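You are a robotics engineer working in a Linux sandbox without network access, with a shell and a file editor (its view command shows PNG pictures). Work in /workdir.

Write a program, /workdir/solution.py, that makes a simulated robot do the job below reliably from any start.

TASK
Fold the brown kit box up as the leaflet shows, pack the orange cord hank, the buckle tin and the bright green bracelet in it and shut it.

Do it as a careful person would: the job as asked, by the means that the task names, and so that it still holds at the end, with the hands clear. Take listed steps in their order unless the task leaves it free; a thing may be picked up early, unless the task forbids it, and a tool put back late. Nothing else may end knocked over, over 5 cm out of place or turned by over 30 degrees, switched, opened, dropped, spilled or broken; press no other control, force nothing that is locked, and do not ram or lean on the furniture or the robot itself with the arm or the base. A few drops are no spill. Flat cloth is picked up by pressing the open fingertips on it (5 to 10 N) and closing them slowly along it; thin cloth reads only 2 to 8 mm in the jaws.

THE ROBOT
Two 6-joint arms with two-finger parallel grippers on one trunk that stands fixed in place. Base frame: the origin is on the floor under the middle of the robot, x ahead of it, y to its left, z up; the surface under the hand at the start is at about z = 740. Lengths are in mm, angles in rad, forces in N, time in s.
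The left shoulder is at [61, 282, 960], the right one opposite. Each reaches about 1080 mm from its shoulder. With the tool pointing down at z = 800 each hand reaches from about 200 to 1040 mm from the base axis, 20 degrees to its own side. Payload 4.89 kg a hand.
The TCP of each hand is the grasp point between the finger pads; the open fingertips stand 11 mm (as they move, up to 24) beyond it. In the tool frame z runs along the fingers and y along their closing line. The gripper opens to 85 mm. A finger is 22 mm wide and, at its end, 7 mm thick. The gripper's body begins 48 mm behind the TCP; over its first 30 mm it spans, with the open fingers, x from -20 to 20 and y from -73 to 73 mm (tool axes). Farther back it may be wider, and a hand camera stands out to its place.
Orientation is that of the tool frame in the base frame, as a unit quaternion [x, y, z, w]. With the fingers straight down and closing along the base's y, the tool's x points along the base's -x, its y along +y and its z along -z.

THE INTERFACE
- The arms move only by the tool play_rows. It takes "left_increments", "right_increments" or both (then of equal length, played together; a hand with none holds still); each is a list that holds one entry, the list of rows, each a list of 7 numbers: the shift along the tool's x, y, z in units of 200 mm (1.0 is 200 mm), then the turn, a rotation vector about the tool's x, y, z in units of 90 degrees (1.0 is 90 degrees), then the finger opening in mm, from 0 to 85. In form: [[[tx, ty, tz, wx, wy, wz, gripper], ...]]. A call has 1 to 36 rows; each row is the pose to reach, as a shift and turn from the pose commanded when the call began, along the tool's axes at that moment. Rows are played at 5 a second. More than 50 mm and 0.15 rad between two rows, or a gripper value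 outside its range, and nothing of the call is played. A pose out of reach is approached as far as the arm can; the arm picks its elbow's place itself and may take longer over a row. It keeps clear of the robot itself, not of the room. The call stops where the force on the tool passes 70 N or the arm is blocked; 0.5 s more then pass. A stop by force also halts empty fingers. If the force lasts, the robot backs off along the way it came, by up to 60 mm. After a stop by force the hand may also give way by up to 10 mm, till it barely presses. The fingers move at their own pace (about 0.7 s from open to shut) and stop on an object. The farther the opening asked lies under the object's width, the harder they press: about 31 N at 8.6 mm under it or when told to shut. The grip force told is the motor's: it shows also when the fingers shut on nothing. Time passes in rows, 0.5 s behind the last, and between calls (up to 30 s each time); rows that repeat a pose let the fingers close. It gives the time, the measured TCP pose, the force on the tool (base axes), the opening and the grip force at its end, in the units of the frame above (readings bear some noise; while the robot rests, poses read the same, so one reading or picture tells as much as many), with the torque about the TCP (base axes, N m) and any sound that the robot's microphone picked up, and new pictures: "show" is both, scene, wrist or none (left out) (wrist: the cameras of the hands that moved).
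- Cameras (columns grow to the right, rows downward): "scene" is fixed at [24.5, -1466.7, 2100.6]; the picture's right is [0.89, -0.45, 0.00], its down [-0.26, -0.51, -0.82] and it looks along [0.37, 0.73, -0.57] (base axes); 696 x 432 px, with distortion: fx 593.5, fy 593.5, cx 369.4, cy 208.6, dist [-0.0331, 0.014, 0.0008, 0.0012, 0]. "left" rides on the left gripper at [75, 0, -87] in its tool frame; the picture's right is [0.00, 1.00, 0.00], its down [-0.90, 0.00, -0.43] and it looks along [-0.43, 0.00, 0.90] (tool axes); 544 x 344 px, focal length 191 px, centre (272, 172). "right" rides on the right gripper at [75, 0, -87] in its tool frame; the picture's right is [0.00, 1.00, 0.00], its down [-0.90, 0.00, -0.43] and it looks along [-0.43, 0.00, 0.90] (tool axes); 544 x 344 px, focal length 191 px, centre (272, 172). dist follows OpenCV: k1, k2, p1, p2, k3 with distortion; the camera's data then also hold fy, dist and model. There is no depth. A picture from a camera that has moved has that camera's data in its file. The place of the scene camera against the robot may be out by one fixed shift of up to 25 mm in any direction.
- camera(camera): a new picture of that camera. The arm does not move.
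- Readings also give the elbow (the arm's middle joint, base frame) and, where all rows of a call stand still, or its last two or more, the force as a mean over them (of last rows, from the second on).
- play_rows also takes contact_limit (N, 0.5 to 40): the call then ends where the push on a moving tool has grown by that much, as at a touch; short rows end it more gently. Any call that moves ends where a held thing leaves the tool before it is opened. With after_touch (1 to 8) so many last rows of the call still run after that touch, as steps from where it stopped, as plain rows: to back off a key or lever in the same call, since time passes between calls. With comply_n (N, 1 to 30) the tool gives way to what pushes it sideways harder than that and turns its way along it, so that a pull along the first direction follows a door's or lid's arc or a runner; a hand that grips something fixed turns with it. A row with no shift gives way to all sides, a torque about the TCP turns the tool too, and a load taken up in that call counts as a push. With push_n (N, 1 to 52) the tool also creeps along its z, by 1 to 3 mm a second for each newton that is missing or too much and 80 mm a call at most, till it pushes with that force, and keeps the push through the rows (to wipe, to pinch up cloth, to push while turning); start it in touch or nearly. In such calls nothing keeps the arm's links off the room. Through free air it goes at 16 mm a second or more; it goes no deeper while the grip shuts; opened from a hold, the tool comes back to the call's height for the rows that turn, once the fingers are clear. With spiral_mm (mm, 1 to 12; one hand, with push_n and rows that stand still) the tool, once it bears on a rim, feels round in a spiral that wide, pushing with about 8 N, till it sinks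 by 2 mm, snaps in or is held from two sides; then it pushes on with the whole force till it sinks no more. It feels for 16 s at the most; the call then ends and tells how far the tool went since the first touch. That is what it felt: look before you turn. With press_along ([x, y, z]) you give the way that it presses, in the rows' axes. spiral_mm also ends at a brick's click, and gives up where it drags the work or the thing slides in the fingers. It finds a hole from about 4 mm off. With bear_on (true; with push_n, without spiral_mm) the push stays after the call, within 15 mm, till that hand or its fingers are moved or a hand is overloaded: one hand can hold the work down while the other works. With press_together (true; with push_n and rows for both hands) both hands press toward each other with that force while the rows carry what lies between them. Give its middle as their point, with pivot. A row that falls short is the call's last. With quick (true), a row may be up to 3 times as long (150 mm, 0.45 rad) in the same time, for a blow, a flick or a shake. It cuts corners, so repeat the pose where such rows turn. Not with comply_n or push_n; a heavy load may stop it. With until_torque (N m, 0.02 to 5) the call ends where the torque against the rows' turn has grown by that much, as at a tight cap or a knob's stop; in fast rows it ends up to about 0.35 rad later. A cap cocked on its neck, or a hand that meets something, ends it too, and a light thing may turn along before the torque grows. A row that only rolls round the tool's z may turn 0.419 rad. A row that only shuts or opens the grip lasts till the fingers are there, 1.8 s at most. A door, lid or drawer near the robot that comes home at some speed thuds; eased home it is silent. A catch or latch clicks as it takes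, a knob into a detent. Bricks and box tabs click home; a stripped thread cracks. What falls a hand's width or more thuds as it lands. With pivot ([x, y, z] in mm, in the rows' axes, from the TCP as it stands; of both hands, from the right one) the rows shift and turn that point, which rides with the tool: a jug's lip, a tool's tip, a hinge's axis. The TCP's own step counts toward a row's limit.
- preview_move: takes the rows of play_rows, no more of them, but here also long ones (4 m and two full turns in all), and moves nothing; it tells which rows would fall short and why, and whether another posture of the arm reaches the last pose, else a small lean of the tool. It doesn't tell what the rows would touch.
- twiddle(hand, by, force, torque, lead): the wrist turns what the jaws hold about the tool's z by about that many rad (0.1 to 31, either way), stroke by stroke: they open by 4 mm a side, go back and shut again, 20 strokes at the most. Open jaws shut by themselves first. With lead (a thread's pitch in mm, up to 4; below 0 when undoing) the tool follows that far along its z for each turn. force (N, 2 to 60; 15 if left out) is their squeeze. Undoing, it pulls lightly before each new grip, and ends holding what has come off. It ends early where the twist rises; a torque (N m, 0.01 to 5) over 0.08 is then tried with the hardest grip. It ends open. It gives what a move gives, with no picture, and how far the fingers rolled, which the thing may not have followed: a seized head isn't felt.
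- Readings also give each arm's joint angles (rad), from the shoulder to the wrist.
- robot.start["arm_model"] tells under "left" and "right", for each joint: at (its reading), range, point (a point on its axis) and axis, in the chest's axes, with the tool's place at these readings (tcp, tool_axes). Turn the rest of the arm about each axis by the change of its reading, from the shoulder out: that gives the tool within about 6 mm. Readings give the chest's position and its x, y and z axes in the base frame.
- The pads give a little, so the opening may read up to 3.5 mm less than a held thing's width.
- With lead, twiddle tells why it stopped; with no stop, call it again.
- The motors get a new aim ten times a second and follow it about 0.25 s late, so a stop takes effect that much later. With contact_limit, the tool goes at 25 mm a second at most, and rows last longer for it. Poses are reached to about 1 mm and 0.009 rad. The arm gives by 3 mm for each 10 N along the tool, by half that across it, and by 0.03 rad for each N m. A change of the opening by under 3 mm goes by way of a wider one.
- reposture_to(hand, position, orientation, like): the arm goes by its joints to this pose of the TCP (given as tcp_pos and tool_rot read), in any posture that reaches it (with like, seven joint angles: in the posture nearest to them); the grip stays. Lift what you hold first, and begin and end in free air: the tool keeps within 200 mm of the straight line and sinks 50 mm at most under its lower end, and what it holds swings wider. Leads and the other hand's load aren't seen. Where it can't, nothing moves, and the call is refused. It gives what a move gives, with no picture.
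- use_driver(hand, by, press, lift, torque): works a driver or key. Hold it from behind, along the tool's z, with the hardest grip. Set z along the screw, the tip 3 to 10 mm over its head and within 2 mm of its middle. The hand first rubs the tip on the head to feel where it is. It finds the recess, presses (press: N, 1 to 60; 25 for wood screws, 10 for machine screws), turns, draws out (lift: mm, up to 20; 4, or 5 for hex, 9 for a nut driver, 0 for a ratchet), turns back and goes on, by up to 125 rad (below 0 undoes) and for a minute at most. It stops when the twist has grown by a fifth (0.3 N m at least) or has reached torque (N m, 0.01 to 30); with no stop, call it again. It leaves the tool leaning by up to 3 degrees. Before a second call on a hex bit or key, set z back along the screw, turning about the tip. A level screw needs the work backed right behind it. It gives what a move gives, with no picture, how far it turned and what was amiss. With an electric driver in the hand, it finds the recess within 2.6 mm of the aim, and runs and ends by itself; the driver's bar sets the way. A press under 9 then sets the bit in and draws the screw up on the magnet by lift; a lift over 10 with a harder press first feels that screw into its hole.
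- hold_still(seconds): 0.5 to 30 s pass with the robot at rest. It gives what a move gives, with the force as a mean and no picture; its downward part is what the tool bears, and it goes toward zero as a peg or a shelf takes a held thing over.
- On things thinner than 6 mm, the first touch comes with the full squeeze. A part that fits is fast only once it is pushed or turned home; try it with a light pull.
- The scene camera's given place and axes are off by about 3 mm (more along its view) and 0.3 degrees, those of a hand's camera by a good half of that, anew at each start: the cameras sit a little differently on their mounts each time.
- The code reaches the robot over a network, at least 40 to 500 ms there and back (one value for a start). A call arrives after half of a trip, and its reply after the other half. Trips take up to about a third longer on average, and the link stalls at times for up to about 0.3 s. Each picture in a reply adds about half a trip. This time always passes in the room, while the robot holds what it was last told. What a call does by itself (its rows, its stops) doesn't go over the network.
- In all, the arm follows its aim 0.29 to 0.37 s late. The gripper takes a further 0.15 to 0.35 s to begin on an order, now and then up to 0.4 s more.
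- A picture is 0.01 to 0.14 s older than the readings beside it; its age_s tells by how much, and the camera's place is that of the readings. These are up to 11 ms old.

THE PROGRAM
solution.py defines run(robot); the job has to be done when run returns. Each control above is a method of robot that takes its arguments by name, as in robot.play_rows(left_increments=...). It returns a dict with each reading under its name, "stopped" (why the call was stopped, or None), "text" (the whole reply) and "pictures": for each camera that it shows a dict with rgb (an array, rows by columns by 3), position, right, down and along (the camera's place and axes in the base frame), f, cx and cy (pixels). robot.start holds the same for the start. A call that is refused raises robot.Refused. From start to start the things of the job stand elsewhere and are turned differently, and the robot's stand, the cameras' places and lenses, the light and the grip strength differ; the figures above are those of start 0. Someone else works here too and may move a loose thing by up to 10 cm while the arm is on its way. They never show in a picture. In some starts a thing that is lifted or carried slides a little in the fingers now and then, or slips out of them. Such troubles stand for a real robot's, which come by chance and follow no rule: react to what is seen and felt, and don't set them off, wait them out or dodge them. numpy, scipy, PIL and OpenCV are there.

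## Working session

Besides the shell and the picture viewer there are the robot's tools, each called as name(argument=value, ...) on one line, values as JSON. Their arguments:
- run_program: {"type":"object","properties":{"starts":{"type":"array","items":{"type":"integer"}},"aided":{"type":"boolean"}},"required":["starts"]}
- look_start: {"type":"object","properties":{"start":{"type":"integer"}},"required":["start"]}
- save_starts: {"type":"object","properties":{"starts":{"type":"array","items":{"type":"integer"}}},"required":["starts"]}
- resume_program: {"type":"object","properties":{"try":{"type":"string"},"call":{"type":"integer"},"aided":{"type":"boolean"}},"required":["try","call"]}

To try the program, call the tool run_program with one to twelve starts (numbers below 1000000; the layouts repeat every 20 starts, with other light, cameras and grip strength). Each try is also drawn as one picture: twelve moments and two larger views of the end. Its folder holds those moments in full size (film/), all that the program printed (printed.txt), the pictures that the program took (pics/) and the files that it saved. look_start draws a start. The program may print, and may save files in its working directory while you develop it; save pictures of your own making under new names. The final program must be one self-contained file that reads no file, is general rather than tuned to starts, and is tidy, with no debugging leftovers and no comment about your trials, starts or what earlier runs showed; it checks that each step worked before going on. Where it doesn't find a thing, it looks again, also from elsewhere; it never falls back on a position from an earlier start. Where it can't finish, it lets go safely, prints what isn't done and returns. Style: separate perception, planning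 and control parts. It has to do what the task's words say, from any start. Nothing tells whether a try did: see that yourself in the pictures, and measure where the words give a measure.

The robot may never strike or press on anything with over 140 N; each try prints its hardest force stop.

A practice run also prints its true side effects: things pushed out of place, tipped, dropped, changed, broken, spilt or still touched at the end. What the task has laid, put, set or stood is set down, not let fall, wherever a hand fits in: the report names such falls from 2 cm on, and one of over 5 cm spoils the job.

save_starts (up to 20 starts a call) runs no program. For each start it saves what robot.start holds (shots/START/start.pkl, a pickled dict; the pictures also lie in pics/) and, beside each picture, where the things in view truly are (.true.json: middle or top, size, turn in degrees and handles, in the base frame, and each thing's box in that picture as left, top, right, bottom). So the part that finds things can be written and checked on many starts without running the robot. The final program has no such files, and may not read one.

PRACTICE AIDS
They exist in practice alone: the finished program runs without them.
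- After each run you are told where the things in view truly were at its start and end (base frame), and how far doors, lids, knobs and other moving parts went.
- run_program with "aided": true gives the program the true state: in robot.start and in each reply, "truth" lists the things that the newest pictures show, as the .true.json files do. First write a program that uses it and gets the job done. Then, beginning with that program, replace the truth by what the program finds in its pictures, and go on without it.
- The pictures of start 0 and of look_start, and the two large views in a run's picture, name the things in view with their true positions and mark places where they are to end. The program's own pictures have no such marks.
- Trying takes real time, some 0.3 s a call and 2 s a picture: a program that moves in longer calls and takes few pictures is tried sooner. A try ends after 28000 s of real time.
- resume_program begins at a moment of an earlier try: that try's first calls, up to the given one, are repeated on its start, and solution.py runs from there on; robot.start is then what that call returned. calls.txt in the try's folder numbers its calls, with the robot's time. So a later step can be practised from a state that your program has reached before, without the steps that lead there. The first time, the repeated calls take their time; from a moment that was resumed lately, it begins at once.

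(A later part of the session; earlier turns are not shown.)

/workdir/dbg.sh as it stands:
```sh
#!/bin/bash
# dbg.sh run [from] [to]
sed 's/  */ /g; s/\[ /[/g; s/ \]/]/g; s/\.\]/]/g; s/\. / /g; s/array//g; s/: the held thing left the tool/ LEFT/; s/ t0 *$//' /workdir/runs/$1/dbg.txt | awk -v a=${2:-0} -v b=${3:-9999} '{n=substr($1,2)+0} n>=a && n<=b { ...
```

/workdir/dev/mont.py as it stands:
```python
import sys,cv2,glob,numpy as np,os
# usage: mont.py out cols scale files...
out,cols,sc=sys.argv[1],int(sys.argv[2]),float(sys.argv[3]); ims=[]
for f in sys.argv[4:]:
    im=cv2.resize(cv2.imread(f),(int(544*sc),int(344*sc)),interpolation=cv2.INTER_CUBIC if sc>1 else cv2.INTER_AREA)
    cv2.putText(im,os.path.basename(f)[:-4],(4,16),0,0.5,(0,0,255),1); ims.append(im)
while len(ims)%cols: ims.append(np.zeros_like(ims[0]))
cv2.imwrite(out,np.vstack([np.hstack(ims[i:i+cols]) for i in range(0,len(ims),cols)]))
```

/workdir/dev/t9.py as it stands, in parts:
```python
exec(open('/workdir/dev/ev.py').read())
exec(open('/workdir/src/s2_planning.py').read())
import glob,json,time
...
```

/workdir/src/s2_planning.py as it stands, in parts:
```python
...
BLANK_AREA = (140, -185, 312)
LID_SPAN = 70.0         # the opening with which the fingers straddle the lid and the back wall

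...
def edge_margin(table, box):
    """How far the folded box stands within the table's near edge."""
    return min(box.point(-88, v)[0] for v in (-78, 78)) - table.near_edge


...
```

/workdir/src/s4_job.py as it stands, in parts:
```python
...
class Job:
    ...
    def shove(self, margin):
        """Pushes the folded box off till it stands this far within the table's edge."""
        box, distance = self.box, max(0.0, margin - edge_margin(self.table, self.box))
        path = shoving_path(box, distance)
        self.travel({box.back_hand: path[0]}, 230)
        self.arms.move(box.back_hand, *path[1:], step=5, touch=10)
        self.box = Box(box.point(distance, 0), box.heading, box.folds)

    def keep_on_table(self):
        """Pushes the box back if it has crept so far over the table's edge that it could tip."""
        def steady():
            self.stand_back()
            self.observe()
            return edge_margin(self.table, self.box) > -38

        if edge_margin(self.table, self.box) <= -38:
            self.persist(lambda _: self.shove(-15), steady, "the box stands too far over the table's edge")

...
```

run_program(starts=[8,1,17,6], aided=true)

```text
start 8: the program ran to its end; ended at 809 s after 344 calls; force stops 0; side effects: none; picture: runs/068_start8/film.png
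truly, at the start (base frame, mm): brown kit box middle [780.0, 58.0, 741.0], turned 11.0 degrees; orange cord hank middle [885.0, 441.0, 750.0], turned 74.0 degrees; brown kit box inside top [779.0, 59.0, 743.0], turned 11.0 degrees; buckle tin middle [790.0, -182.0, 749.0], turned -62.0 degrees; bright green bracelet middle [781.0, -310.0, 749.0], turned -130.0 degrees; brown kit box left lid wing middle [645.0, 234.0, 741.0], turned to 0.0 degrees (shut 90.0, open 0.0); brown kit box lid flap middle [726.0, 338.0, 741.0], turned to 0.0 degrees (shut 90.0, open 0.0); brown kit box left front ear middle [691.0, -63.0, 741.0], turned to -0.0 degrees (shut 90.0, open 0.0); brown kit box left back ear middle [653.0, 135.0, 741.0], turned to 0.0 degrees (shut 90.0, open 0.0); brown kit box lid middle [743.0, 250.0, 741.0], turned to 0.0 degrees (shut 90.0, open 0.0); brown kit box back wall middle [761.0, 156.0, 741.0], turned to -0.0 degrees (shut 90.0, open 0.0); brown kit box inner wall middle [809.0, -93.0, 741.0], turned to 0.0 degrees (shut 90.0, open 0.0); brown kit box left side middle [672.0, 37.0, 741.0], turned to 0.0 degrees (shut 90.0, open 0.0); brown kit box wall top middle [804.0, -67.0, 741.0], turned to -0.0 degrees (shut 90.0, open 0.0); brown kit box right lid wing middle [841.0, 271.0, 741.0], turned to 0.0 degrees (shut 90.0, open 0.0); brown kit box front wall middle [799.0, -41.0, 741.0], turned to -0.0 degrees (shut 90.0, open 0.0)
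truly, at the end (base frame, mm): brown kit box inside top [692.0, 8.0, 743.0], turned 0.0 degrees; brown kit box wall top middle [693.0, -68.0, 788.0], turned to 94.6 degrees (shut 90.0, open 0.0)
truly, parts that move: brown kit box left lid wing turns from 90 (shut) to 0 (open) degrees: 0 at the start, -0.5 to 159.5 on the way, 93.5 at the end; brown kit box lid flap turns from 90 (shut) to 0 (open) degrees: 0 at the start, 0 to 109.5 on the way, 85.9 at the end; brown kit box left front ear turns from 90 (shut) to 0 (open) degrees: -0 at the start, -61.2 to 164 on the way, 89.6 at the end; brown kit box left back ear turns from 90 (shut) to 0 (open) degrees: 0 at the start, -61.2 to 162.5 on the way, 89.4 at the end; brown kit box lid turns from 90 (shut) to 0 (open) degrees: 0 at the start, -0.2 to 93.7 on the way, 93.7 at the end; brown kit box back wall turns from 90 (shut) to 0 (open) degrees: -0 at the start, -0.8 to 90.6 on the way, 87.4 at the end; brown kit box inner wall turns from 90 (shut) to 0 (open) degrees: 0 at the start, 0 to 109 on the way, 84.5 at the end; brown kit box left side turns from 90 (shut) to 0 (open) degrees: 0 at the start, -0.1 to 155.4 on the way, 90 at the end
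The box is folded, packed and shut.

start 1: the program ran to its end; ended at 834 s after 367 calls; force stops 0; side effects: none; picture: runs/068_start1/film.png
truly, at the start (base frame, mm): brown kit box middle [751.0, 109.0, 741.0], turned -156.0 degrees; orange cord hank middle [881.0, 345.0, 750.0], turned 69.0 degrees; brown kit box inside top [752.0, 108.0, 743.0], turned -156.0 degrees; buckle tin middle [665.0, -174.0, 749.0], turned -18.0 degrees; bright green bracelet middle [827.0, -306.0, 749.0], turned 65.0 degrees; brown kit box right lid wing middle [740.0, -113.0, 741.0], turned to 0.0 degrees (shut 90.0, open 0.0); brown kit box inner wall middle [688.0, 250.0, 741.0], turned to 0.0 degrees (shut 90.0, open 0.0); brown kit box wall top middle [699.0, 225.0, 741.0], turned to -0.0 degrees (shut 90.0, open 0.0); brown kit box right front ear middle [609.0, 158.0, 741.0], turned to -0.0 degrees (shut 90.0, open 0.0); brown kit box front wall middle [710.0, 201.0, 741.0], turned to -0.0 degrees (shut 90.0, open 0.0); brown kit box right back ear middle [691.0, -27.0, 741.0], turned to 0.0 degrees (shut 90.0, open 0.0); brown kit box lid flap middle [867.0, -152.0, 741.0], turned to 0.0 degrees (shut 90.0, open 0.0); brown kit box lid middle [830.0, -69.0, 741.0], turned to 0.0 degrees (shut 90.0, open 0.0); brown kit box right side middle [650.0, 64.0, 741.0], turned to 0.0 degrees (shut 90.0, open 0.0); brown kit box left front ear middle [810.0, 247.0, 741.0], turned to -0.0 degrees (shut 90.0, open 0.0); brown kit box back wall middle [792.0, 18.0, 741.0], turned to -0.0 degrees (shut 90.0, open 0.0)
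truly, at the end (base frame, mm): brown kit box middle [697.0, 17.0, 741.0], turned -179.0 degrees; brown kit box inside top [697.0, 15.0, 743.0], turned -179.0 degrees; brown kit box wall top middle [696.0, 90.0, 788.0], turned to 94.5 degrees (shut 90.0, open 0.0)
truly, parts that move: brown kit box right lid wing turns from 90 (shut) to 0 (open) degrees: 0 at the start, 0 to 159.7 on the way, 93.6 at the end; brown kit box inner wall turns from 90 (shut) to 0 (open) degrees: 0 at the start, 0 to 109 on the way, 84.6 at the end; brown kit box wall top turns from 90 (shut) to 0 (open) degrees: -0 at the start, -0 to 98.3 on the way, 94.5 at the end; brown kit box right front ear turns from 90 (shut) to 0 (open) degrees: -0 at the start, -56.3 to 162.1 on the way, 89.6 at the end; brown kit box front wall turns from 90 (shut) to 0 (open) degrees: -0 at the start, -0 to 90.5 on the way, 89.4 at the end; brown kit box right back ear turns from 90 (shut) to 0 (open) degrees: 0 at the start, -56.2 to 162.9 on the way, 89.4 at the end; brown kit box lid flap turns from 90 (shut) to 0 (open) degrees: 0 at the start, 0 to 108.8 on the way, 85.7 at the end; brown kit box lid turns from 90 (shut) to 0 (open) degrees: 0 at the start, -0.2 to 93.9 on the way, 93.9 at the end
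The box is folded, packed and shut.

start 17: the program ran to its end; ended at 1044 s after 401 calls; force stops 0; side effects: none; picture: runs/068_start17/film.png
truly, at the start (base frame, mm): brown kit box middle [820.0, 1.0, 741.0], turned -7.0 degrees; orange cord hank middle [912.0, 544.0, 750.0], turned 27.0 degrees; brown kit box inside top [820.0, 3.0, 743.0], turned -7.0 degrees; buckle tin middle [858.0, -270.0, 749.0], turned 108.0 degrees; bright green bracelet middle [1042.0, -85.0, 749.0], turned 7.0 degrees; brown kit box inner wall middle [800.0, -151.0, 741.0], turned to 0.0 degrees (shut 90.0, open 0.0); brown kit box left front ear middle [697.0, -86.0, 741.0], turned to -0.0 degrees (shut 90.0, open 0.0); brown kit box wall top middle [803.0, -125.0, 741.0], turned to -0.0 degrees (shut 90.0, open 0.0); brown kit box left lid wing middle [745.0, 211.0, 741.0], turned to 0.0 degrees (shut 90.0, open 0.0); brown kit box left back ear middle [723.0, 114.0, 741.0], turned to 0.0 degrees (shut 90.0, open 0.0); brown kit box front wall middle [807.0, -98.0, 741.0], turned to -0.0 degrees (shut 90.0, open 0.0); brown kit box lid middle [844.0, 195.0, 741.0], turned to 0.0 degrees (shut 90.0, open 0.0); brown kit box left side middle [710.0, 15.0, 741.0], turned to 0.0 degrees (shut 90.0, open 0.0); brown kit box lid flap middle [856.0, 285.0, 741.0], turned to 0.0 degrees (shut 90.0, open 0.0); brown kit box right front ear middle [916.0, -114.0, 741.0], turned to -0.0 degrees (shut 90.0, open 0.0); brown kit box back wall middle [832.0, 101.0, 741.0], turned to -0.0 degrees (shut 90.0, open 0.0)
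truly, at the end (base frame, mm): brown kit box inside top [737.0, -4.0, 743.0], turned 1.0 degrees
truly, parts that move: brown kit box inner wall turns from 90 (shut) to 0 (open) degrees: 0 at the start, 0 to 109.1 on the way, 85.2 at the end; brown kit box left front ear turns from 90 (shut) to 0 (open) degrees: -0 at the start, -56.7 to 163.6 on the way, 89.6 at the end; brown kit box wall top turns from 90 (shut) to 0 (open) degrees: -0 at the start, -0 to 97.9 on the way, 93.9 at the end; brown kit box left lid wing turns from 90 (shut) to 0 (open) degrees: 0 at the start, -3.9 to 157.1 on the way, 92.4 at the end; brown kit box left back ear turns from 90 (shut) to 0 (open) degrees: 0 at the start, -56.7 to 163.5 on the way, 89.5 at the end; brown kit box front wall turns from 90 (shut) to 0 (open) degrees: -0 at the start, -0 to 91 on the way, 89.4 at the end; brown kit box lid turns from 90 (shut) to 0 (open) degrees: 0 at the start, -0.4 to 94.1 on the way, 94.1 at the end; brown kit box left side turns from 90 (shut) to 0 (open) degrees: 0 at the start, -1.8 to 154 on the way, 91.3 at the end
The box is folded, packed and shut.

start 6: the program ran to its end; ended at 881 s after 374 calls; force stops 0; side effects: none; picture: runs/068_start6/film.png
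truly, at the start (base frame, mm): brown kit box middle [831.0, 86.0, 741.0], turned 176.0 degrees; orange cord hank middle [970.0, 308.0, 750.0], turned -16.0 degrees; brown kit box inside top [831.0, 84.0, 743.0], turned 176.0 degrees; buckle tin middle [751.0, -286.0, 749.0], turned -148.0 degrees; bright green bracelet middle [924.0, -295.0, 749.0], turned 74.0 degrees; brown kit box right lid wing middle [716.0, -104.0, 741.0], turned to 0.0 degrees (shut 90.0, open 0.0); brown kit box right front ear middle [729.0, 196.0, 741.0], turned to -0.0 degrees (shut 90.0, open 0.0); brown kit box right side middle [721.0, 94.0, 741.0], turned to 0.0 degrees (shut 90.0, open 0.0); brown kit box lid flap middle [809.0, -199.0, 741.0], turned to 0.0 degrees (shut 90.0, open 0.0); brown kit box right back ear middle [714.0, -5.0, 741.0], turned to 0.0 degrees (shut 90.0, open 0.0); brown kit box lid middle [816.0, -109.0, 741.0], turned to 0.0 degrees (shut 90.0, open 0.0); brown kit box front wall middle [839.0, 186.0, 741.0], turned to -0.0 degrees (shut 90.0, open 0.0); brown kit box wall top middle [841.0, 212.0, 741.0], turned to -0.0 degrees (shut 90.0, open 0.0); brown kit box inner wall middle [843.0, 239.0, 741.0], turned to 0.0 degrees (shut 90.0, open 0.0)
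truly, at the end (base frame, mm): brown kit box inside top [704.0, -5.0, 743.0], turned 171.0 degrees
truly, parts that move: brown kit box right lid wing turns from 90 (shut) to 0 (open) degrees: 0 at the start, 0 to 161.9 on the way, 91.8 at the end; brown kit box right front ear turns from 90 (shut) to 0 (open) degrees: -0 at the start, -49 to 171.4 on the way, 89.6 at the end; brown kit box right side turns from 90 (shut) to 0 (open) degrees: 0 at the start, -0.1 to 151.8 on the way, 90.8 at the end; brown kit box lid flap turns from 90 (shut) to 0 (open) degrees: 0 at the start, 0 to 109.6 on the way, 86.8 at the end; brown kit box right back ear turns from 90 (shut) to 0 (open) degrees: 0 at the start, -48.9 to 163 on the way, 89.4 at the end; brown kit box lid turns from 90 (shut) to 0 (open) degrees: 0 at the start, -0.3 to 92.8 on the way, 92.8 at the end; brown kit box front wall turns from 90 (shut) to 0 (open) degrees: -0 at the start, -0 to 91 on the way, 89.4 at the end; brown kit box wall top turns from 90 (shut) to 0 (open) degrees: -0 at the start, -0 to 97.8 on the way, 92.5 at the end
The box is folded, packed and shut.
```

```bash
cd /workdir && for s in 8 1 17 6; do echo "== $s"; n=$(grep -m1 dragged runs/068_start$s/dbg.txt | sed 's/#\([0-9]*\).*/\1/'); ./dbg.sh 068_start$s $((n-12)) | grep -E " box | -- |!!|>>" | cut -d'|' -f1 | cut -c1-90 | sed 's/ q[0-9.]* err.*//' | tr '\n' ';'; echo; done
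```

```text
== 8
#247  box lr [677.2 0.4] 91.0;#254  box lr [631.9 3.1] 91.6;#254  -- dragged -34.25220662380184;#260  box l [632.2 2.1] 91.4;#273  box lr [632.4 8.4] 90.7;#280  box l [632.7 7.8] 90.4;#293  box lr [632.2 8.8] 90.7;#300  box lr [632.7 8.7] 90.5;#304  box l [633 8.3] 90.6;#317  >> row 4 (left hand) LEFT;#335  -- shoved 30;
== 1
#269  box lr [675.9 1.5] -87.8;#276  box lr [627.9 9.9] -89.8;#276  -- dragged -40.429145916254356;#278  -- shoved -15;#281  box lr [651 9.8] -90.1;#287  box l [651.3 8.9] -90.1;#301  box lr [650.7 9.8] -90.1;#308  box l [651.4 8.8] -90.1;#320  box lr [650.9 9.9] -90.1;#327  box lr [651.1 9.8] -89.9;#331  box r [651.8 9.4] -90.0;#346  >> row 1 (right hand) LEFT;#360  -- shoved 30;
== 17
#267  box lr [685.6 -4] 89.8;#271  >> row 2 (right hand) LEFT;#276  box lr [674.7 -2.3] 91.0;#276  -- dragged -36.58167102944651;#282  box l [673.9 -3.2] 90.5;#295  box lr [674.7 -2.4] 90.9;#316  box l [674 -3] 90.5;#329  box lr [675 -2.6] 91.0;#356  box lr [674.8 -3.1] 90.7;#360  box l [675.3 -3.1] 90.8;#374  >> row 4 (left hand) LEFT;#392  -- shoved 30;
== 6
#270  box lr [677.4 0] -89.3;#279  box lr [613.6 6.7] -99.0;#279  -- dragged -63.50315841521149;#281  -- shoved -15;#284  box lr [660 0.2] -99.1;#290  box l [660.6 -1.2] -99.1;#304  box lr [659.7 0] -99.0;#311  box l [660.9 -1.2] -99.2;#323  box lr [660 -0] -99.1;#332  box lr [660.6 0.1] -99.2;#336  box r [661.1 0.6] -99.3;#350  >> row 4 (right hand) LEFT;#368  -- shoved 30;
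```

```bash
cd /workdir && python3 - <<'P'
p='src/s4_job.py'; s=open(p).read()
s=s.replace("return edge_margin(self.table, self.box) > -38","return edge_margin(self.table, self.box) > -OVERHANG")
s=s.replace("if edge_margin(self.table, self.box) <= -38:","if edge_margin(self.table, self.box) <= -OVERHANG:")
s=s.replace("self.shove(-15)","self.shove(-OVERHANG / 2)")
open(p,'w').write(s)
p='src/s2_planning.py'; s=open(p).read()
s=s.replace("LID_SPAN = 70.0 ","OVERHANG = 32.0         # how far the folded box may stand out over the table's edge while it is worked on\nLID_SPAN = 70.0 ")
open(p,'w').write(s)
P
rm -rf tmp/src_v3; cp -r src tmp/src_v3; ./mk.sh final; python3 -m pyflakes solution.py 2>&1 | head; grep -n "open(\|pickle\|truth\|debug\|TODO" solution.py; awk 'length>130' solution.py | wc -l
```

```text
1700 ../solution.py
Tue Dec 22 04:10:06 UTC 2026
python3.13: No module named pyflakes
1
```

run_program(starts=[120,121,122,123,124,125,126,127,128,129])

```text
start 120: the program ran to its end; ended at 901 s after 319 calls; force stops 0; side effects: none; picture: runs/069_start120/film.png
truly, at the start (base frame, mm): brown kit box middle [821.0, 51.0, 741.0], turned -10.0 degrees; orange cord hank middle [889.0, 453.0, 750.0], turned -51.0 degrees; brown kit box inside top [821.0, 52.0, 743.0], turned -10.0 degrees; buckle tin middle [809.0, -230.0, 749.0], turned 167.0 degrees; bright green bracelet middle [942.0, -225.0, 749.0], turned -32.0 degrees; brown kit box left lid wing middle [756.0, 263.0, 741.0], turned to 0.0 degrees (shut 90.0, open 0.0); brown kit box left back ear middle [729.0, 167.0, 741.0], turned to 0.0 degrees (shut 90.0, open 0.0); brown kit box lid middle [854.0, 243.0, 741.0], turned to 0.0 degrees (shut 90.0, open 0.0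); brown kit box lid flap middle [869.0, 332.0, 741.0], turned to 0.0 degrees (shut 90.0, open 0.0); brown kit box back wall middle [838.0, 150.0, 741.0], turned to -0.0 degrees (shut 90.0, open 0.0); brown kit box left side middle [712.0, 69.0, 741.0], turned to 0.0 degrees (shut 90.0, open 0.0); brown kit box inner wall middle [795.0, -101.0, 741.0], turned to 0.0 degrees (shut 90.0, open 0.0); brown kit box wall top middle [799.0, -75.0, 741.0], turned to -0.0 degrees (shut 90.0, open 0.0); brown kit box right lid wing middle [953.0, 229.0, 741.0], turned to 0.0 degrees (shut 90.0, open 0.0); brown kit box front wall middle [804.0, -48.0, 741.0], turned to -0.0 degrees (shut 90.0, open 0.0); brown kit box left front ear middle [695.0, -32.0, 741.0], turned to -0.0 degrees (shut 90.0, open 0.0)
truly, at the end (base frame, mm): brown kit box inside top [695.0, -13.0, 743.0], turned -1.0 degrees; brown kit box wall top middle [694.0, -88.0, 789.0], turned to 89.9 degrees (shut 90.0, open 0.0)
truly, parts that move: brown kit box left lid wing turns from 90 (shut) to 0 (open) degrees: 0 at the start, -0.1 to 157.2 on the way, 92.6 at the end; brown kit box left back ear turns from 90 (shut) to 0 (open) degrees: 0 at the start, -58.6 to 162.2 on the way, 89.4 at the end; brown kit box lid turns from 90 (shut) to 0 (open) degrees: 0 at the start, -0.2 to 93.7 on the way, 93.7 at the end; brown kit box lid flap turns from 90 (shut) to 0 (open) degrees: 0 at the start, 0 to 113.8 on the way, 85.9 at the end; brown kit box back wall turns from 90 (shut) to 0 (open) degrees: -0 at the start, -0.8 to 90.6 on the way, 87.4 at the end; brown kit box left side turns from 90 (shut) to 0 (open) degrees: 0 at the start, -0.3 to 154.6 on the way, 90.3 at the end; brown kit box inner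 wall turns from 90 (shut) to 0 (open) degrees: 0 at the start, 0 to 108.7 on the way, 89.2 at the end; brown kit box wall top turns from 90 (shut) to 0 (open) degrees: -0 at the start, -0 to 98 on the way, 89.9 at the end
The box is folded, packed and shut.

start 121: the program ran to its end; ended at 965 s after 384 calls; force stops 0; side effects: none; picture: runs/069_start121/film.png
truly, at the start (base frame, mm): brown kit box middle [751.0, 109.0, 741.0], turned -156.0 degrees; orange cord hank middle [881.0, 345.0, 750.0], turned 69.0 degrees; brown kit box inside top [752.0, 108.0, 743.0], turned -156.0 degrees; buckle tin middle [665.0, -174.0, 749.0], turned -18.0 degrees; bright green bracelet middle [827.0, -306.0, 749.0], turned 65.0 degrees; brown kit box inner wall middle [688.0, 250.0, 741.0], turned to 0.0 degrees (shut 90.0, open 0.0); brown kit box wall top middle [699.0, 225.0, 741.0], turned to -0.0 degrees (shut 90.0, open 0.0); brown kit box front wall middle [710.0, 201.0, 741.0], turned to -0.0 degrees (shut 90.0, open 0.0); brown kit box right lid wing middle [740.0, -113.0, 741.0], turned to 0.0 degrees (shut 90.0, open 0.0); brown kit box right front ear middle [609.0, 158.0, 741.0], turned to -0.0 degrees (shut 90.0, open 0.0); brown kit box right back ear middle [691.0, -27.0, 741.0], turned to 0.0 degrees (shut 90.0, open 0.0); brown kit box left front ear middle [810.0, 247.0, 741.0], turned to -0.0 degrees (shut 90.0, open 0.0); brown kit box right side middle [650.0, 64.0, 741.0], turned to 0.0 degrees (shut 90.0, open 0.0); brown kit box left side middle [852.0, 154.0, 741.0], turned to 0.0 degrees (shut 90.0, open 0.0); brown kit box lid middle [830.0, -69.0, 741.0], turned to 0.0 degrees (shut 90.0, open 0.0); brown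 kit box back wall middle [792.0, 18.0, 741.0], turned to -0.0 degrees (shut 90.0, open 0.0)
truly, at the end (base frame, mm): brown kit box inside top [697.0, 5.0, 743.0], turned -179.0 degrees; brown kit box wall top middle [695.0, 80.0, 788.0], turned to 94.6 degrees (shut 90.0, open 0.0)
truly, parts that move: brown kit box inner wall turns from 90 (shut) to 0 (open) degrees: 0 at the start, 0 to 108.9 on the way, 84.5 at the end; brown kit box wall top turns from 90 (shut) to 0 (open) degrees: -0 at the start, -0 to 97.9 on the way, 94.6 at the end; brown kit box front wall turns from 90 (shut) to 0 (open) degrees: -0 at the start, -0 to 90.5 on the way, 89.4 at the end; brown kit box right lid wing turns from 90 (shut) to 0 (open) degrees: 0 at the start, -0.2 to 159.4 on the way, 93.9 at the end; brown kit box right front ear turns from 90 (shut) to 0 (open) degrees: -0 at the start, -55.9 to 163.2 on the way, 89.6 at the end; brown kit box right back ear turns from 90 (shut) to 0 (open) degrees: 0 at the start, -55.9 to 163 on the way, 89.4 at the end; brown kit box left front ear turns from 90 (shut) to 0 (open) degrees: -0 at the start, -68 to 165.1 on the way, 89.6 at the end; brown kit box right side turns from 90 (shut) to 0 (open) degrees: 0 at the start, -0.9 to 153.8 on the way, 90.3 at the end
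The box is folded, packed and shut.

start 122: the program ran to its end; ended at 893 s after 386 calls; force stops 0; side effects: none; picture: runs/069_start122/film.png
truly, at the start (base frame, mm): brown kit box middle [811.0, -11.0, 741.0], turned 20.0 degrees; orange cord hank middle [910.0, 491.0, 750.0], turned -25.0 degrees; brown kit box inside top [810.0, -9.0, 743.0], turned 20.0 degrees; buckle tin middle [721.0, -263.0, 749.0], turned 91.0 degrees; bright green bracelet middle [912.0, -328.0, 749.0], turned 156.0 degrees; brown kit box left front ear middle [744.0, -145.0, 741.0], turned to -0.0 degrees (shut 90.0, open 0.0); brown kit box left side middle [708.0, -49.0, 741.0], turned to 0.0 degrees (shut 90.0, open 0.0); brown kit box left lid wing middle [648.0, 140.0, 741.0], turned to 0.0 degrees (shut 90.0, open 0.0); brown kit box lid flap middle [711.0, 257.0, 741.0], turned to 0.0 degrees (shut 90.0, open 0.0); brown kit box inner wall middle [865.0, -155.0, 741.0], turned to 0.0 degrees (shut 90.0, open 0.0); brown kit box wall top middle [856.0, -130.0, 741.0], turned to -0.0 degrees (shut 90.0, open 0.0); brown kit box front wall middle [846.0, -105.0, 741.0], turned to -0.0 degrees (shut 90.0, open 0.0); brown kit box lid middle [743.0, 172.0, 741.0], turned to 0.0 degrees (shut 90.0, open 0.0); brown kit box left back ear middle [673.0, 44.0, 741.0], turned to 0.0 degrees (shut 90.0, open 0.0)
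truly, at the end (base frame, mm): brown kit box inside top [680.0, -4.0, 743.0], turned 1.0 degrees; brown kit box wall top middle [681.0, -79.0, 788.0], turned to 94.6 degrees (shut 90.0, open 0.0)
truly, parts that move: brown kit box left front ear turns from 90 (shut) to 0 (open) degrees: -0 at the start, -44.6 to 164.1 on the way, 89.6 at the end; brown kit box left side turns from 90 (shut) to 0 (open) degrees: 0 at the start, -0.5 to 150.7 on the way, 89.8 at the end; brown kit box left lid wing turns from 90 (shut) to 0 (open) degrees: 0 at the start, 0 to 160.5 on the way, 94.4 at the end; brown kit box lid flap turns from 90 (shut) to 0 (open) degrees: 0 at the start, 0 to 111.8 on the way, 86.1 at the end; brown kit box inner wall turns from 90 (shut) to 0 (open) degrees: 0 at the start, 0 to 108.7 on the way, 84.5 at the end; brown kit box wall top turns from 90 (shut) to 0 (open) degrees: -0 at the start, -0 to 97.9 on the way, 94.6 at the end; brown kit box front wall turns from 90 (shut) to 0 (open) degrees: -0 at the start, -0 to 90.5 on the way, 89.4 at the end; brown kit box lid turns from 90 (shut) to 0 (open) degrees: 0 at the start, -0.2 to 93.5 on the way, 93.5 at the end
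The box is folded, packed and shut.

start 123: the program ran to its end; ended at 836 s after 335 calls; force stops 0; side effects: none; picture: runs/069_start123/film.png
truly, at the start (base frame, mm): brown kit box middle [774.0, 43.0, 741.0], turned 159.0 degrees; orange cord hank middle [866.0, 345.0, 750.0], turned -116.0 degrees; brown kit box inside top [774.0, 41.0, 743.0], turned 159.0 degrees; buckle tin middle [709.0, -350.0, 749.0], turned 14.0 degrees; bright green bracelet middle [967.0, -113.0, 749.0], turned -45.0 degrees; brown kit box right front ear middle [709.0, 178.0, 741.0], turned to -0.0 degrees (shut 90.0, open 0.0); brown kit box lid flap middle [670.0, -223.0, 741.0], turned to 0.0 degrees (shut 90.0, open 0.0); brown kit box right side middle [672.0, 83.0, 741.0], turned to -0.0 degrees (shut 90.0, open 0.0); brown kit box lid middle [703.0, -139.0, 741.0], turned to -0.0 degrees (shut 90.0, open 0.0); brown kit box right lid wing middle [609.0, -105.0, 741.0], turned to 0.0 degrees (shut 90.0, open 0.0); brown kit box left lid wing middle [795.0, -178.0, 741.0], turned to 0.0 degrees (shut 90.0, open 0.0); brown kit box inner wall middle [830.0, 186.0, 741.0], turned to 0.0 degrees (shut 90.0, open 0.0); brown kit box wall top middle [821.0, 161.0, 741.0], turned to -0.0 degrees (shut 90.0, open 0.0); brown kit box back wall middle [738.0, -51.0, 741.0], turned to -0.0 degrees (shut 90.0, open 0.0); brown kit box front wall middle [811.0, 136.0, 741.0], turned to -0.0 degrees (shut 90.0, open 0.0); brown kit box right back ear middle [636.0, -10.0, 741.0], turned to 0.0 degrees (shut 90.0, open 0.0)
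truly, at the end (base frame, mm): brown kit box inside top [745.0, 5.0, 743.0], turned -179.0 degrees
truly, parts that move: brown kit box right front ear turns from 90 (shut) to 0 (open) degrees: -0 at the start, -55.2 to 166.2 on the way, 89.6 at the end; brown kit box lid flap turns from 90 (shut) to 0 (open) degrees: 0 at the start, 0 to 110 on the way, 85.7 at the end; brown kit box right side turns from 90 (shut) to 0 (open) degrees: -0 at the start, -2.9 to 154.1 on the way, 90.2 at the end; brown kit box lid turns from 90 (shut) to 0 (open) degrees: -0 at the start, -0.4 to 93.9 on the way, 93.9 at the end; brown kit box right lid wing turns from 90 (shut) to 0 (open) degrees: 0 at the start, -2.5 to 157.9 on the way, 92.9 at the end; brown kit box left lid wing turns from 90 (shut) to 0 (open) degrees: 0 at the start, 0 to 159.5 on the way, 94 at the end; brown kit box inner wall turns from 90 (shut) to 0 (open) degrees: 0 at the start, 0 to 108.7 on the way, 88.9 at the end; brown kit box wall top turns from 90 (shut) to 0 (open) degrees: -0 at the start, -0 to 97.5 on the way, 90.2 at the end
The box is folded, packed and shut.

start 124: the program ran to its end; ended at 678 s after 274 calls; force stops 0; side effects: none; picture: runs/069_start124/film.png
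truly, at the start (base frame, mm): brown kit box middle [810.0, -25.0, 741.0], turned 7.0 degrees; orange cord hank middle [893.0, 331.0, 750.0], turned -47.0 degrees; brown kit box inside top [809.0, -24.0, 743.0], turned 7.0 degrees; buckle tin middle [967.0, -237.0, 749.0], turned -52.0 degrees; bright green bracelet middle [784.0, -339.0, 749.0], turned -34.0 degrees; brown kit box left lid wing middle [686.0, 159.0, 741.0], turned to 0.0 degrees (shut 90.0, open 0.0); brown kit box left front ear middle [713.0, -141.0, 741.0], turned to -0.0 degrees (shut 90.0, open 0.0); brown kit box inner wall middle [829.0, -178.0, 741.0], turned to 0.0 degrees (shut 90.0, open 0.0); brown kit box left back ear middle [688.0, 60.0, 741.0], turned to 0.0 degrees (shut 90.0, open 0.0); brown kit box wall top middle [825.0, -152.0, 741.0], turned to -0.0 degrees (shut 90.0, open 0.0); brown kit box lid middle [785.0, 168.0, 741.0], turned to 0.0 degrees (shut 90.0, open 0.0); brown kit box front wall middle [822.0, -125.0, 741.0], turned to -0.0 degrees (shut 90.0, open 0.0); brown kit box lid flap middle [774.0, 258.0, 741.0], turned to 0.0 degrees (shut 90.0, open 0.0); brown kit box back wall middle [797.0, 74.0, 741.0], turned to -0.0 degrees (shut 90.0, open 0.0); brown kit box left side middle [700.0, -39.0, 741.0], turned to 0.0 degrees (shut 90.0, open 0.0); brown kit box right lid wing middle [884.0, 184.0, 741.0], turned to 0.0 degrees (shut 90.0, open 0.0)
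truly, at the end (base frame, mm): brown kit box middle [674.0, 19.0, 741.0], turned -1.0 degrees; orange cord hank middle [920.0, 360.0, 750.0], turned -47.0 degrees; brown kit box inside top [674.0, 21.0, 743.0], turned -1.0 degrees; buckle tin middle [967.0, -237.0, 749.0], turned -52.0 degrees; bright green bracelet middle [784.0, -339.0, 749.0], turned -34.0 degrees; brown kit box lid flap middle [677.0, 184.0, 920.0], turned to 26.5 degrees (shut 90.0, open 0.0); brown kit box left lid wing middle [595.0, 146.0, 844.0], turned to 94.5 degrees (shut 90.0, open 0.0); brown kit box lid middle [676.0, 160.0, 834.0], turned to 35.7 degrees (shut 90.0, open 0.0); brown kit box right lid wing middle [757.0, 143.0, 844.0], turned to 94.3 degrees (shut 90.0, open 0.0); brown kit box wall top middle [672.0, -54.0, 789.0], turned to 89.0 degrees (shut 90.0, open 0.0)
truly, parts that move: brown kit box left lid wing turns from 90 (shut) to 0 (open) degrees: 0 at the start, -0.1 to 160.4 on the way, 94.5 at the end; brown kit box left front ear turns from 90 (shut) to 0 (open) degrees: -0 at the start, -59.1 to 164.4 on the way, 89.6 at the end; brown kit box inner wall turns from 90 (shut) to 0 (open) degrees: 0 at the start, 0 to 109.5 on the way, 90.2 at the end; brown kit box left back ear turns from 90 (shut) to 0 (open) degrees: 0 at the start, -59.1 to 163.2 on the way, 93.1 at the end; brown kit box wall top turns from 90 (shut) to 0 (open) degrees: -0 at the start, -0 to 97.8 on the way, 89 at the end; brown kit box lid turns from 90 (shut) to 0 (open) degrees: 0 at the start, -0.2 to 68.6 on the way, 35.7 at the end; brown kit box front wall turns from 90 (shut) to 0 (open) degrees: -0 at the start, -0 to 90.6 on the way, 89.4 at the end; brown kit box lid flap turns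 from 90 (shut) to 0 (open) degrees: 0 at the start, -2.4 to 103.9 on the way, 26.5 at the end
Stopped while raising the back wall: the back wall does not stay raised. Not done: raising the back wall, packing the hank, packing the tin, packing the bracelet, checking the contents, shutting the lid, pushing the box in from the table's edge

start 125: the program ran to its end; ended at 846 s after 362 calls; force stops 0; side effects: none; picture: runs/069_start125/film.png
truly, at the start (base frame, mm): brown kit box middle [752.0, 67.0, 741.0], turned 27.0 degrees; orange cord hank middle [834.0, 496.0, 750.0], turned 164.0 degrees; brown kit box inside top [751.0, 69.0, 743.0], turned 27.0 degrees; buckle tin middle [779.0, -208.0, 749.0], turned 117.0 degrees; bright green bracelet middle [878.0, -168.0, 749.0], turned -62.0 degrees; brown kit box lid flap middle [624.0, 323.0, 741.0], turned to 0.0 degrees (shut 90.0, open 0.0); brown kit box left front ear middle [699.0, -74.0, 741.0], turned to -0.0 degrees (shut 90.0, open 0.0); brown kit box lid middle [665.0, 242.0, 741.0], turned to -0.0 degrees (shut 90.0, open 0.0); brown kit box left lid wing middle [574.0, 200.0, 741.0], turned to 0.0 degrees (shut 90.0, open 0.0); brown kit box right lid wing middle [753.0, 289.0, 741.0], turned to 0.0 degrees (shut 90.0, open 0.0); brown kit box back wall middle [707.0, 157.0, 741.0], turned to -0.0 degrees (shut 90.0, open 0.0); brown kit box left side middle [653.0, 18.0, 741.0], turned to 0.0 degrees (shut 90.0, open 0.0); brown kit box left back ear middle [609.0, 107.0, 741.0], turned to 0.0 degrees (shut 90.0, open 0.0); brown kit box inner wall middle [821.0, -70.0, 741.0], turned to 0.0 degrees (shut 90.0, open 0.0); brown kit box wall top middle [809.0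, -47.0, 741.0], turned to -0.0 degrees (shut 90.0, open 0.0); brown kit box front wall middle [797.0, -23.0, 741.0], turned to -0.0 degrees (shut 90.0, open 0.0)
truly, at the end (base frame, mm): brown kit box inside top [697.0, -6.0, 743.0], turned 0.0 degrees; brown kit box wall top middle [697.0, -81.0, 789.0], turned to 90.5 degrees (shut 90.0, open 0.0)
truly, parts that move: brown kit box lid flap turns from 90 (shut) to 0 (open) degrees: 0 at the start, 0 to 110.9 on the way, 86 at the end; brown kit box left front ear turns from 90 (shut) to 0 (open) degrees: -0 at the start, -65.2 to 162.4 on the way, 89.6 at the end; brown kit box lid turns from 90 (shut) to 0 (open) degrees: -0 at the start, -0.4 to 93.7 on the way, 93.7 at the end; brown kit box left lid wing turns from 90 (shut) to 0 (open) degrees: 0 at the start, -0.3 to 159.2 on the way, 93.5 at the end; brown kit box right lid wing turns from 90 (shut) to 0 (open) degrees: 0 at the start, 0 to 161 on the way, 94.7 at the end; brown kit box back wall turns from 90 (shut) to 0 (open) degrees: -0 at the start, -0.9 to 90.6 on the way, 87.4 at the end; brown kit box left side turns from 90 (shut) to 0 (open) degrees: 0 at the start, -0.2 to 156.6 on the way, 91.4 at the end; brown kit box left back ear turns from 90 (shut) to 0 (open) degrees: 0 at the start, -65.2 to 162.9 on the way, 89.5 at the end
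The box is folded, packed and shut.

start 126: the program ran to its end; ended at 901 s after 398 calls; force stops 0; side effects: none; picture: runs/069_start126/film.png
truly, at the start (base frame, mm): brown kit box middle [831.0, 86.0, 741.0], turned 176.0 degrees; orange cord hank middle [970.0, 308.0, 750.0], turned -16.0 degrees; brown kit box inside top [831.0, 84.0, 743.0], turned 176.0 degrees; buckle tin middle [751.0, -286.0, 749.0], turned -148.0 degrees; bright green bracelet middle [924.0, -295.0, 749.0], turned 74.0 degrees; brown kit box right front ear middle [729.0, 196.0, 741.0], turned to -0.0 degrees (shut 90.0, open 0.0); brown kit box inner wall middle [843.0, 239.0, 741.0], turned to 0.0 degrees (shut 90.0, open 0.0); brown kit box wall top middle [841.0, 212.0, 741.0], turned to -0.0 degrees (shut 90.0, open 0.0); brown kit box front wall middle [839.0, 186.0, 741.0], turned to -0.0 degrees (shut 90.0, open 0.0); brown kit box lid flap middle [809.0, -199.0, 741.0], turned to 0.0 degrees (shut 90.0, open 0.0); brown kit box right side middle [721.0, 94.0, 741.0], turned to 0.0 degrees (shut 90.0, open 0.0); brown kit box right lid wing middle [716.0, -104.0, 741.0], turned to 0.0 degrees (shut 90.0, open 0.0); brown kit box left front ear middle [949.0, 179.0, 741.0], turned to -0.0 degrees (shut 90.0, open 0.0); brown kit box lid middle [816.0, -109.0, 741.0], turned to 0.0 degrees (shut 90.0, open 0.0); brown kit box right back ear middle [714.0, -5.0, 741.0], turned to 0.0 degrees (shut 90.0, open 0.0); brown kit box left side middle [941.0, 77.0, 741.0], turned to 0.0 degrees (shut 90.0, open 0.0)
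truly, at the end (base frame, mm): brown kit box inside top [696.0, 4.0, 743.0], turned 179.0 degrees; brown kit box wall top middle [698.0, 79.0, 788.0], turned to 94.8 degrees (shut 90.0, open 0.0)
truly, parts that move: brown kit box right front ear turns from 90 (shut) to 0 (open) degrees: -0 at the start, -61.1 to 162.2 on the way, 89.6 at the end; brown kit box inner wall turns from 90 (shut) to 0 (open) degrees: 0 at the start, 0 to 109.7 on the way, 84.3 at the end; brown kit box wall top turns from 90 (shut) to 0 (open) degrees: -0 at the start, -0 to 97.9 on the way, 94.8 at the end; brown kit box front wall turns from 90 (shut) to 0 (open) degrees: -0 at the start, -0 to 90.7 on the way, 89.4 at the end; brown kit box lid flap turns from 90 (shut) to 0 (open) degrees: 0 at the start, 0 to 111.4 on the way, 86 at the end; brown kit box right side turns from 90 (shut) to 0 (open) degrees: 0 at the start, -1.3 to 155.4 on the way, 91.3 at the end; brown kit box right lid wing turns from 90 (shut) to 0 (open) degrees: 0 at the start, -2.4 to 158.6 on the way, 93.2 at the end; brown kit box left front ear turns from 90 (shut) to 0 (open) degrees: -0 at the start, -47.7 to 162.4 on the way, 89.6 at the end
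The box is folded, packed and shut.

start 127: the program ran to its end; ended at 943 s after 383 calls; force stops 0; side effects: none; picture: runs/069_start127/film.png
truly, at the start (base frame, mm): brown kit box middle [776.0, 257.0, 741.0], turned 165.0 degrees; orange cord hank middle [945.0, 510.0, 750.0], turned 93.0 degrees; brown kit box inside top [776.0, 255.0, 743.0], turned 165.0 degrees; buckle tin middle [746.0, -177.0, 749.0], turned 81.0 degrees; bright green bracelet middle [996.0, -236.0, 749.0], turned 101.0 degrees; brown kit box right front ear middle [698.0, 385.0, 741.0], turned to -0.0 degrees (shut 90.0, open 0.0); brown kit box right side middle [670.0, 286.0, 741.0], turned to -0.0 degrees (shut 90.0, open 0.0); brown kit box front wall middle [803.0, 353.0, 741.0], turned to -0.0 degrees (shut 90.0, open 0.0); brown kit box right back ear middle [644.0, 190.0, 741.0], turned to 0.0 degrees (shut 90.0, open 0.0); brown kit box wall top middle [810.0, 379.0, 741.0], turned to -0.0 degrees (shut 90.0, open 0.0); brown kit box inner wall middle [817.0, 405.0, 741.0], turned to 0.0 degrees (shut 90.0, open 0.0); brown kit box lid flap middle [700.0, -19.0, 741.0], turned to 0.0 degrees (shut 90.0, open 0.0); brown kit box back wall middle [750.0, 160.0, 741.0], turned to -0.0 degrees (shut 90.0, open 0.0); brown kit box right lid wing middle [627.0, 92.0, 741.0], turned to 0.0 degrees (shut 90.0, open 0.0); brown kit box left front ear middle [910.0, 326.0, 741.0], turned to -0.0 degrees (shut 90.0, open 0.0); brown kit box left side middle [882.0, 227.0, 741.0], turned to 0.0 degrees (shut 90.0, open 0.0)
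truly, at the end (base frame, mm): brown kit box inside top [743.0, 8.0, 743.0], turned -179.0 degrees
truly, parts that move: brown kit box right front ear turns from 90 (shut) to 0 (open) degrees: -0 at the start, -61.1 to 162.9 on the way, 89.6 at the end; brown kit box right side turns from 90 (shut) to 0 (open) degrees: -0 at the start, -2.2 to 155.4 on the way, 91.2 at the end; brown kit box front wall turns from 90 (shut) to 0 (open) degrees: -0 at the start, -0.1 to 90.9 on the way, 89.4 at the end; brown kit box right back ear turns from 90 (shut) to 0 (open) degrees: 0 at the start, -61.1 to 163.6 on the way, 89.5 at the end; brown kit box wall top turns from 90 (shut) to 0 (open) degrees: -0 at the start, -0 to 97.9 on the way, 89.4 at the end; brown kit box inner wall turns from 90 (shut) to 0 (open) degrees: 0 at the start, 0 to 109.1 on the way, 89.8 at the end; brown kit box lid flap turns from 90 (shut) to 0 (open) degrees: 0 at the start, 0 to 109 on the way, 86 at the end; brown kit box back wall turns from 90 (shut) to 0 (open) degrees: -0 at the start, -1 to 90.6 on the way, 87.4 at the end
The box is folded, packed and shut.

start 128: the program ran to its end; ended at 1013 s after 381 calls; force stops 0; side effects: none; picture: runs/069_start128/film.png
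truly, at the start (base frame, mm): brown kit box middle [780.0, 58.0, 741.0], turned 11.0 degrees; orange cord hank middle [885.0, 441.0, 750.0], turned 74.0 degrees; brown kit box inside top [779.0, 59.0, 743.0], turned 11.0 degrees; buckle tin middle [790.0, -182.0, 749.0], turned -62.0 degrees; bright green bracelet middle [781.0, -310.0, 749.0], turned -130.0 degrees; brown kit box left lid wing middle [645.0, 234.0, 741.0], turned to 0.0 degrees (shut 90.0, open 0.0); brown kit box left back ear middle [653.0, 135.0, 741.0], turned to 0.0 degrees (shut 90.0, open 0.0); brown kit box left front ear middle [691.0, -63.0, 741.0], turned to -0.0 degrees (shut 90.0, open 0.0); brown kit box inner wall middle [809.0, -93.0, 741.0], turned to 0.0 degrees (shut 90.0, open 0.0); brown kit box left side middle [672.0, 37.0, 741.0], turned to 0.0 degrees (shut 90.0, open 0.0); brown kit box lid middle [743.0, 250.0, 741.0], turned to 0.0 degrees (shut 90.0, open 0.0); brown kit box wall top middle [804.0, -67.0, 741.0], turned to -0.0 degrees (shut 90.0, open 0.0); brown kit box back wall middle [761.0, 156.0, 741.0], turned to -0.0 degrees (shut 90.0, open 0.0); brown kit box lid flap middle [726.0, 338.0, 741.0], turned to 0.0 degrees (shut 90.0, open 0.0); brown kit box front wall middle [799.0, -41.0, 741.0], turned to -0.0 degrees (shut 90.0, open 0.0); brown kit box right lid wing middle [841.0, 271.0, 741.0], turned to 0.0 degrees (shut 90.0, open 0.0)
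truly, at the end (base frame, mm): brown kit box middle [701.0, -6.0, 741.0], turned -1.0 degrees; brown kit box inside top [701.0, -4.0, 743.0], turned -1.0 degrees; brown kit box wall top middle [700.0, -80.0, 788.0], turned to 90.9 degrees (shut 90.0, open 0.0)
truly, parts that move: brown kit box left lid wing turns from 90 (shut) to 0 (open) degrees: 0 at the start, -0.1 to 159.6 on the way, 94.4 at the end; brown kit box left back ear turns from 90 (shut) to 0 (open) degrees: 0 at the start, -57.1 to 165.8 on the way, 89.4 at the end; brown kit box left front ear turns from 90 (shut) to 0 (open) degrees: -0 at the start, -57.1 to 163 on the way, 89.6 at the end; brown kit box inner wall turns from 90 (shut) to 0 (open) degrees: 0 at the start, 0 to 109.3 on the way, 88.2 at the end; brown kit box left side turns from 90 (shut) to 0 (open) degrees: 0 at the start, -0.3 to 154.2 on the way, 90.1 at the end; brown kit box lid turns from 90 (shut) to 0 (open) degrees: 0 at the start, -0.5 to 94.9 on the way, 94.9 at the end; brown kit box wall top turns from 90 (shut) to 0 (open) degrees: -0 at the start, -0 to 98 on the way, 90.9 at the end; brown kit box back wall turns from 90 (shut) to 0 (open) degrees: -0 at the start, -0.8 to 90.7 on the way, 87.5 at the end
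The box is folded, packed and shut.

start 129: the program ran to its end; ended at 915 s after 382 calls; force stops 0; side effects: none; picture: runs/069_start129/film.png
truly, at the start (base frame, mm): brown kit box middle [739.0, 11.0, 741.0], turned -2.0 degrees; orange cord hank middle [923.0, 377.0, 750.0], turned -96.0 degrees; brown kit box inside top [739.0, 13.0, 743.0], turned -2.0 degrees; buckle tin middle [711.0, -232.0, 749.0], turned 122.0 degrees; bright green bracelet middle [937.0, -300.0, 749.0], turned 91.0 degrees; brown kit box left lid wing middle [647.0, 213.0, 741.0], turned to 0.0 degrees (shut 90.0, open 0.0); brown kit box left back ear middle [633.0, 115.0, 741.0], turned to 0.0 degrees (shut 90.0, open 0.0); brown kit box left front ear middle [625.0, -87.0, 741.0], turned to -0.0 degrees (shut 90.0, open 0.0); brown kit box inner wall middle [734.0, -142.0, 741.0], turned to 0.0 degrees (shut 90.0, open 0.0); brown kit box wall top middle [734.0, -116.0, 741.0], turned to -0.0 degrees (shut 90.0, open 0.0); brown kit box lid middle [746.0, 206.0, 741.0], turned to 0.0 degrees (shut 90.0, open 0.0); brown kit box left side middle [629.0, 15.0, 741.0], turned to 0.0 degrees (shut 90.0, open 0.0); brown kit box lid flap middle [750.0, 297.0, 741.0], turned to 0.0 degrees (shut 90.0, open 0.0); brown kit box front wall middle [735.0, -89.0, 741.0], turned to -0.0 degrees (shut 90.0, open 0.0); brown kit box back wall middle [743.0, 111.0, 741.0], turned to -0.0 degrees (shut 90.0, open 0.0)
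truly, at the end (base frame, mm): brown kit box inside top [700.0, -1.0, 743.0], turned 0.0 degrees; brown kit box wall top middle [699.0, -77.0, 788.0], turned to 93.6 degrees (shut 90.0, open 0.0)
truly, parts that move: brown kit box left lid wing turns from 90 (shut) to 0 (open) degrees: 0 at the start, -0.2 to 159.8 on the way, 93.8 at the end; brown kit box left back ear turns from 90 (shut) to 0 (open) degrees: 0 at the start, -62 to 172 on the way, 89.4 at the end; brown kit box left front ear turns from 90 (shut) to 0 (open) degrees: -0 at the start, -62.1 to 164.4 on the way, 89.6 at the end; brown kit box inner wall turns from 90 (shut) to 0 (open) degrees: 0 at the start, 0 to 108.6 on the way, 85.6 at the end; brown kit box wall top turns from 90 (shut) to 0 (open) degrees: -0 at the start, -0 to 97.4 on the way, 93.6 at the end; brown kit box lid turns from 90 (shut) to 0 (open) degrees: 0 at the start, -0.2 to 93.8 on the way, 93.8 at the end; brown kit box left side turns from 90 (shut) to 0 (open) degrees: 0 at the start, -0.5 to 155.7 on the way, 90.1 at the end; brown kit box lid flap turns from 90 (shut) to 0 (open) degrees: 0 at the start, 0 to 109.9 on the way, 85.8 at the end
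The box is folded, packed and shut.
```

```bash
cd /workdir && tail -n 75 runs/069_start124/calls.txt | awk '{printf "%s:%s:%s ", $1,$2,substr($4,1,1)}'; echo; ls runs/069_start124/pics/*.png | tail -16 | xargs -n1 basename | tr '\n' ' '; cat dev/pic.py; ls runs/069_start124/film
```

```text
200:484.5:p 201:486.0:p 202:488.6:p 203:491.0:p 204:493.0:p 205:497.5:p 206:498.7:p 207:505.3:h 208:508.2:p 209:511.8:p 210:511.9:c 211:513.7:p 212:518.6:p 213:519.6:p 214:519.7:c 215:519.8:c 216:521.1:p 217:523.9:p 218:525.3:p 219:526.6:p 220:526.7:c 221:528.9:p 222:529.8:p 223:531.4:p 224:534.0:p 225:541.9:p 226:544.9:p 227:548.1:p 228:550.2:p 229:554.2:p 230:560.2:p 231:563.6:p 232:565.0:h 233:566.1:p 234:569.7:p 235:573.3:p 236:574.2:p 237:574.3:c 238:574.4:c 239:577.4:p 240:578.9:p 241:581.3:p 242:589.2:p 243:592.2:p 244:596.3:p 245:598.5:p 246:602.5:p 247:608.6:p 248:612.6:p 249:614.0:h 250:615.2:p 251:618.8:p 252:622.3:p 253:623.3:p 254:623.3:c 255:623.5:c 256:626.3:p 257:627.2:p 258:628.8:p 259:631.2:p 260:639.2:p 261:642.1:p 262:645.3:p 263:647.5:p 264:651.4:p 265:657.4:p 266:661.9:p 267:663.2:h 268:664.4:p 269:668.2:p 270:671.8:p 271:671.9:c 272:672.0:c 273:674.2:p 274:678.2:p 
203_right.png 206_left.png 207_right.png 213_left.png 224_left.png 237_left.png 251_left.png 255_left.png 256_right.png 261_left.png 280_left.png 281_right.png 298_left.png 299_right.png 316_left.png 317_right.png import sys,pickle,glob,os
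# pic.py cols scale run:n ...   (first picture at or after call n)
out=[]
for a in sys.argv[3:]:
    run,n=a.split(':'); L=[e for e in pickle.load(open(f'/workdir/runs/{run}/log.pkl','rb')) if 'cam' in e]
    fs=sorted(f for f in glob.glob(f'/workdir/runs/{run}/pics/*.png') if '/000_' not in f); assert len(fs)==len(L),(len(fs),len(L))
    out.append(next(f for e,f in zip(L,fs) if e['n']>=int(n)))
print(out); os.system(f'python3 /workdir/dev/mont.py /workdir/tmp/m.png {sys.argv[1]} {sys.argv[2]} '+' '.join(out))
00_0s.png
01_26s.png
02_60s.png
03_85s.png
04_114s.png
05_148s.png
06_204s.png
07_264s.png
08_345s.png
09_432s.png
10_573s.png
11_678s.png
```

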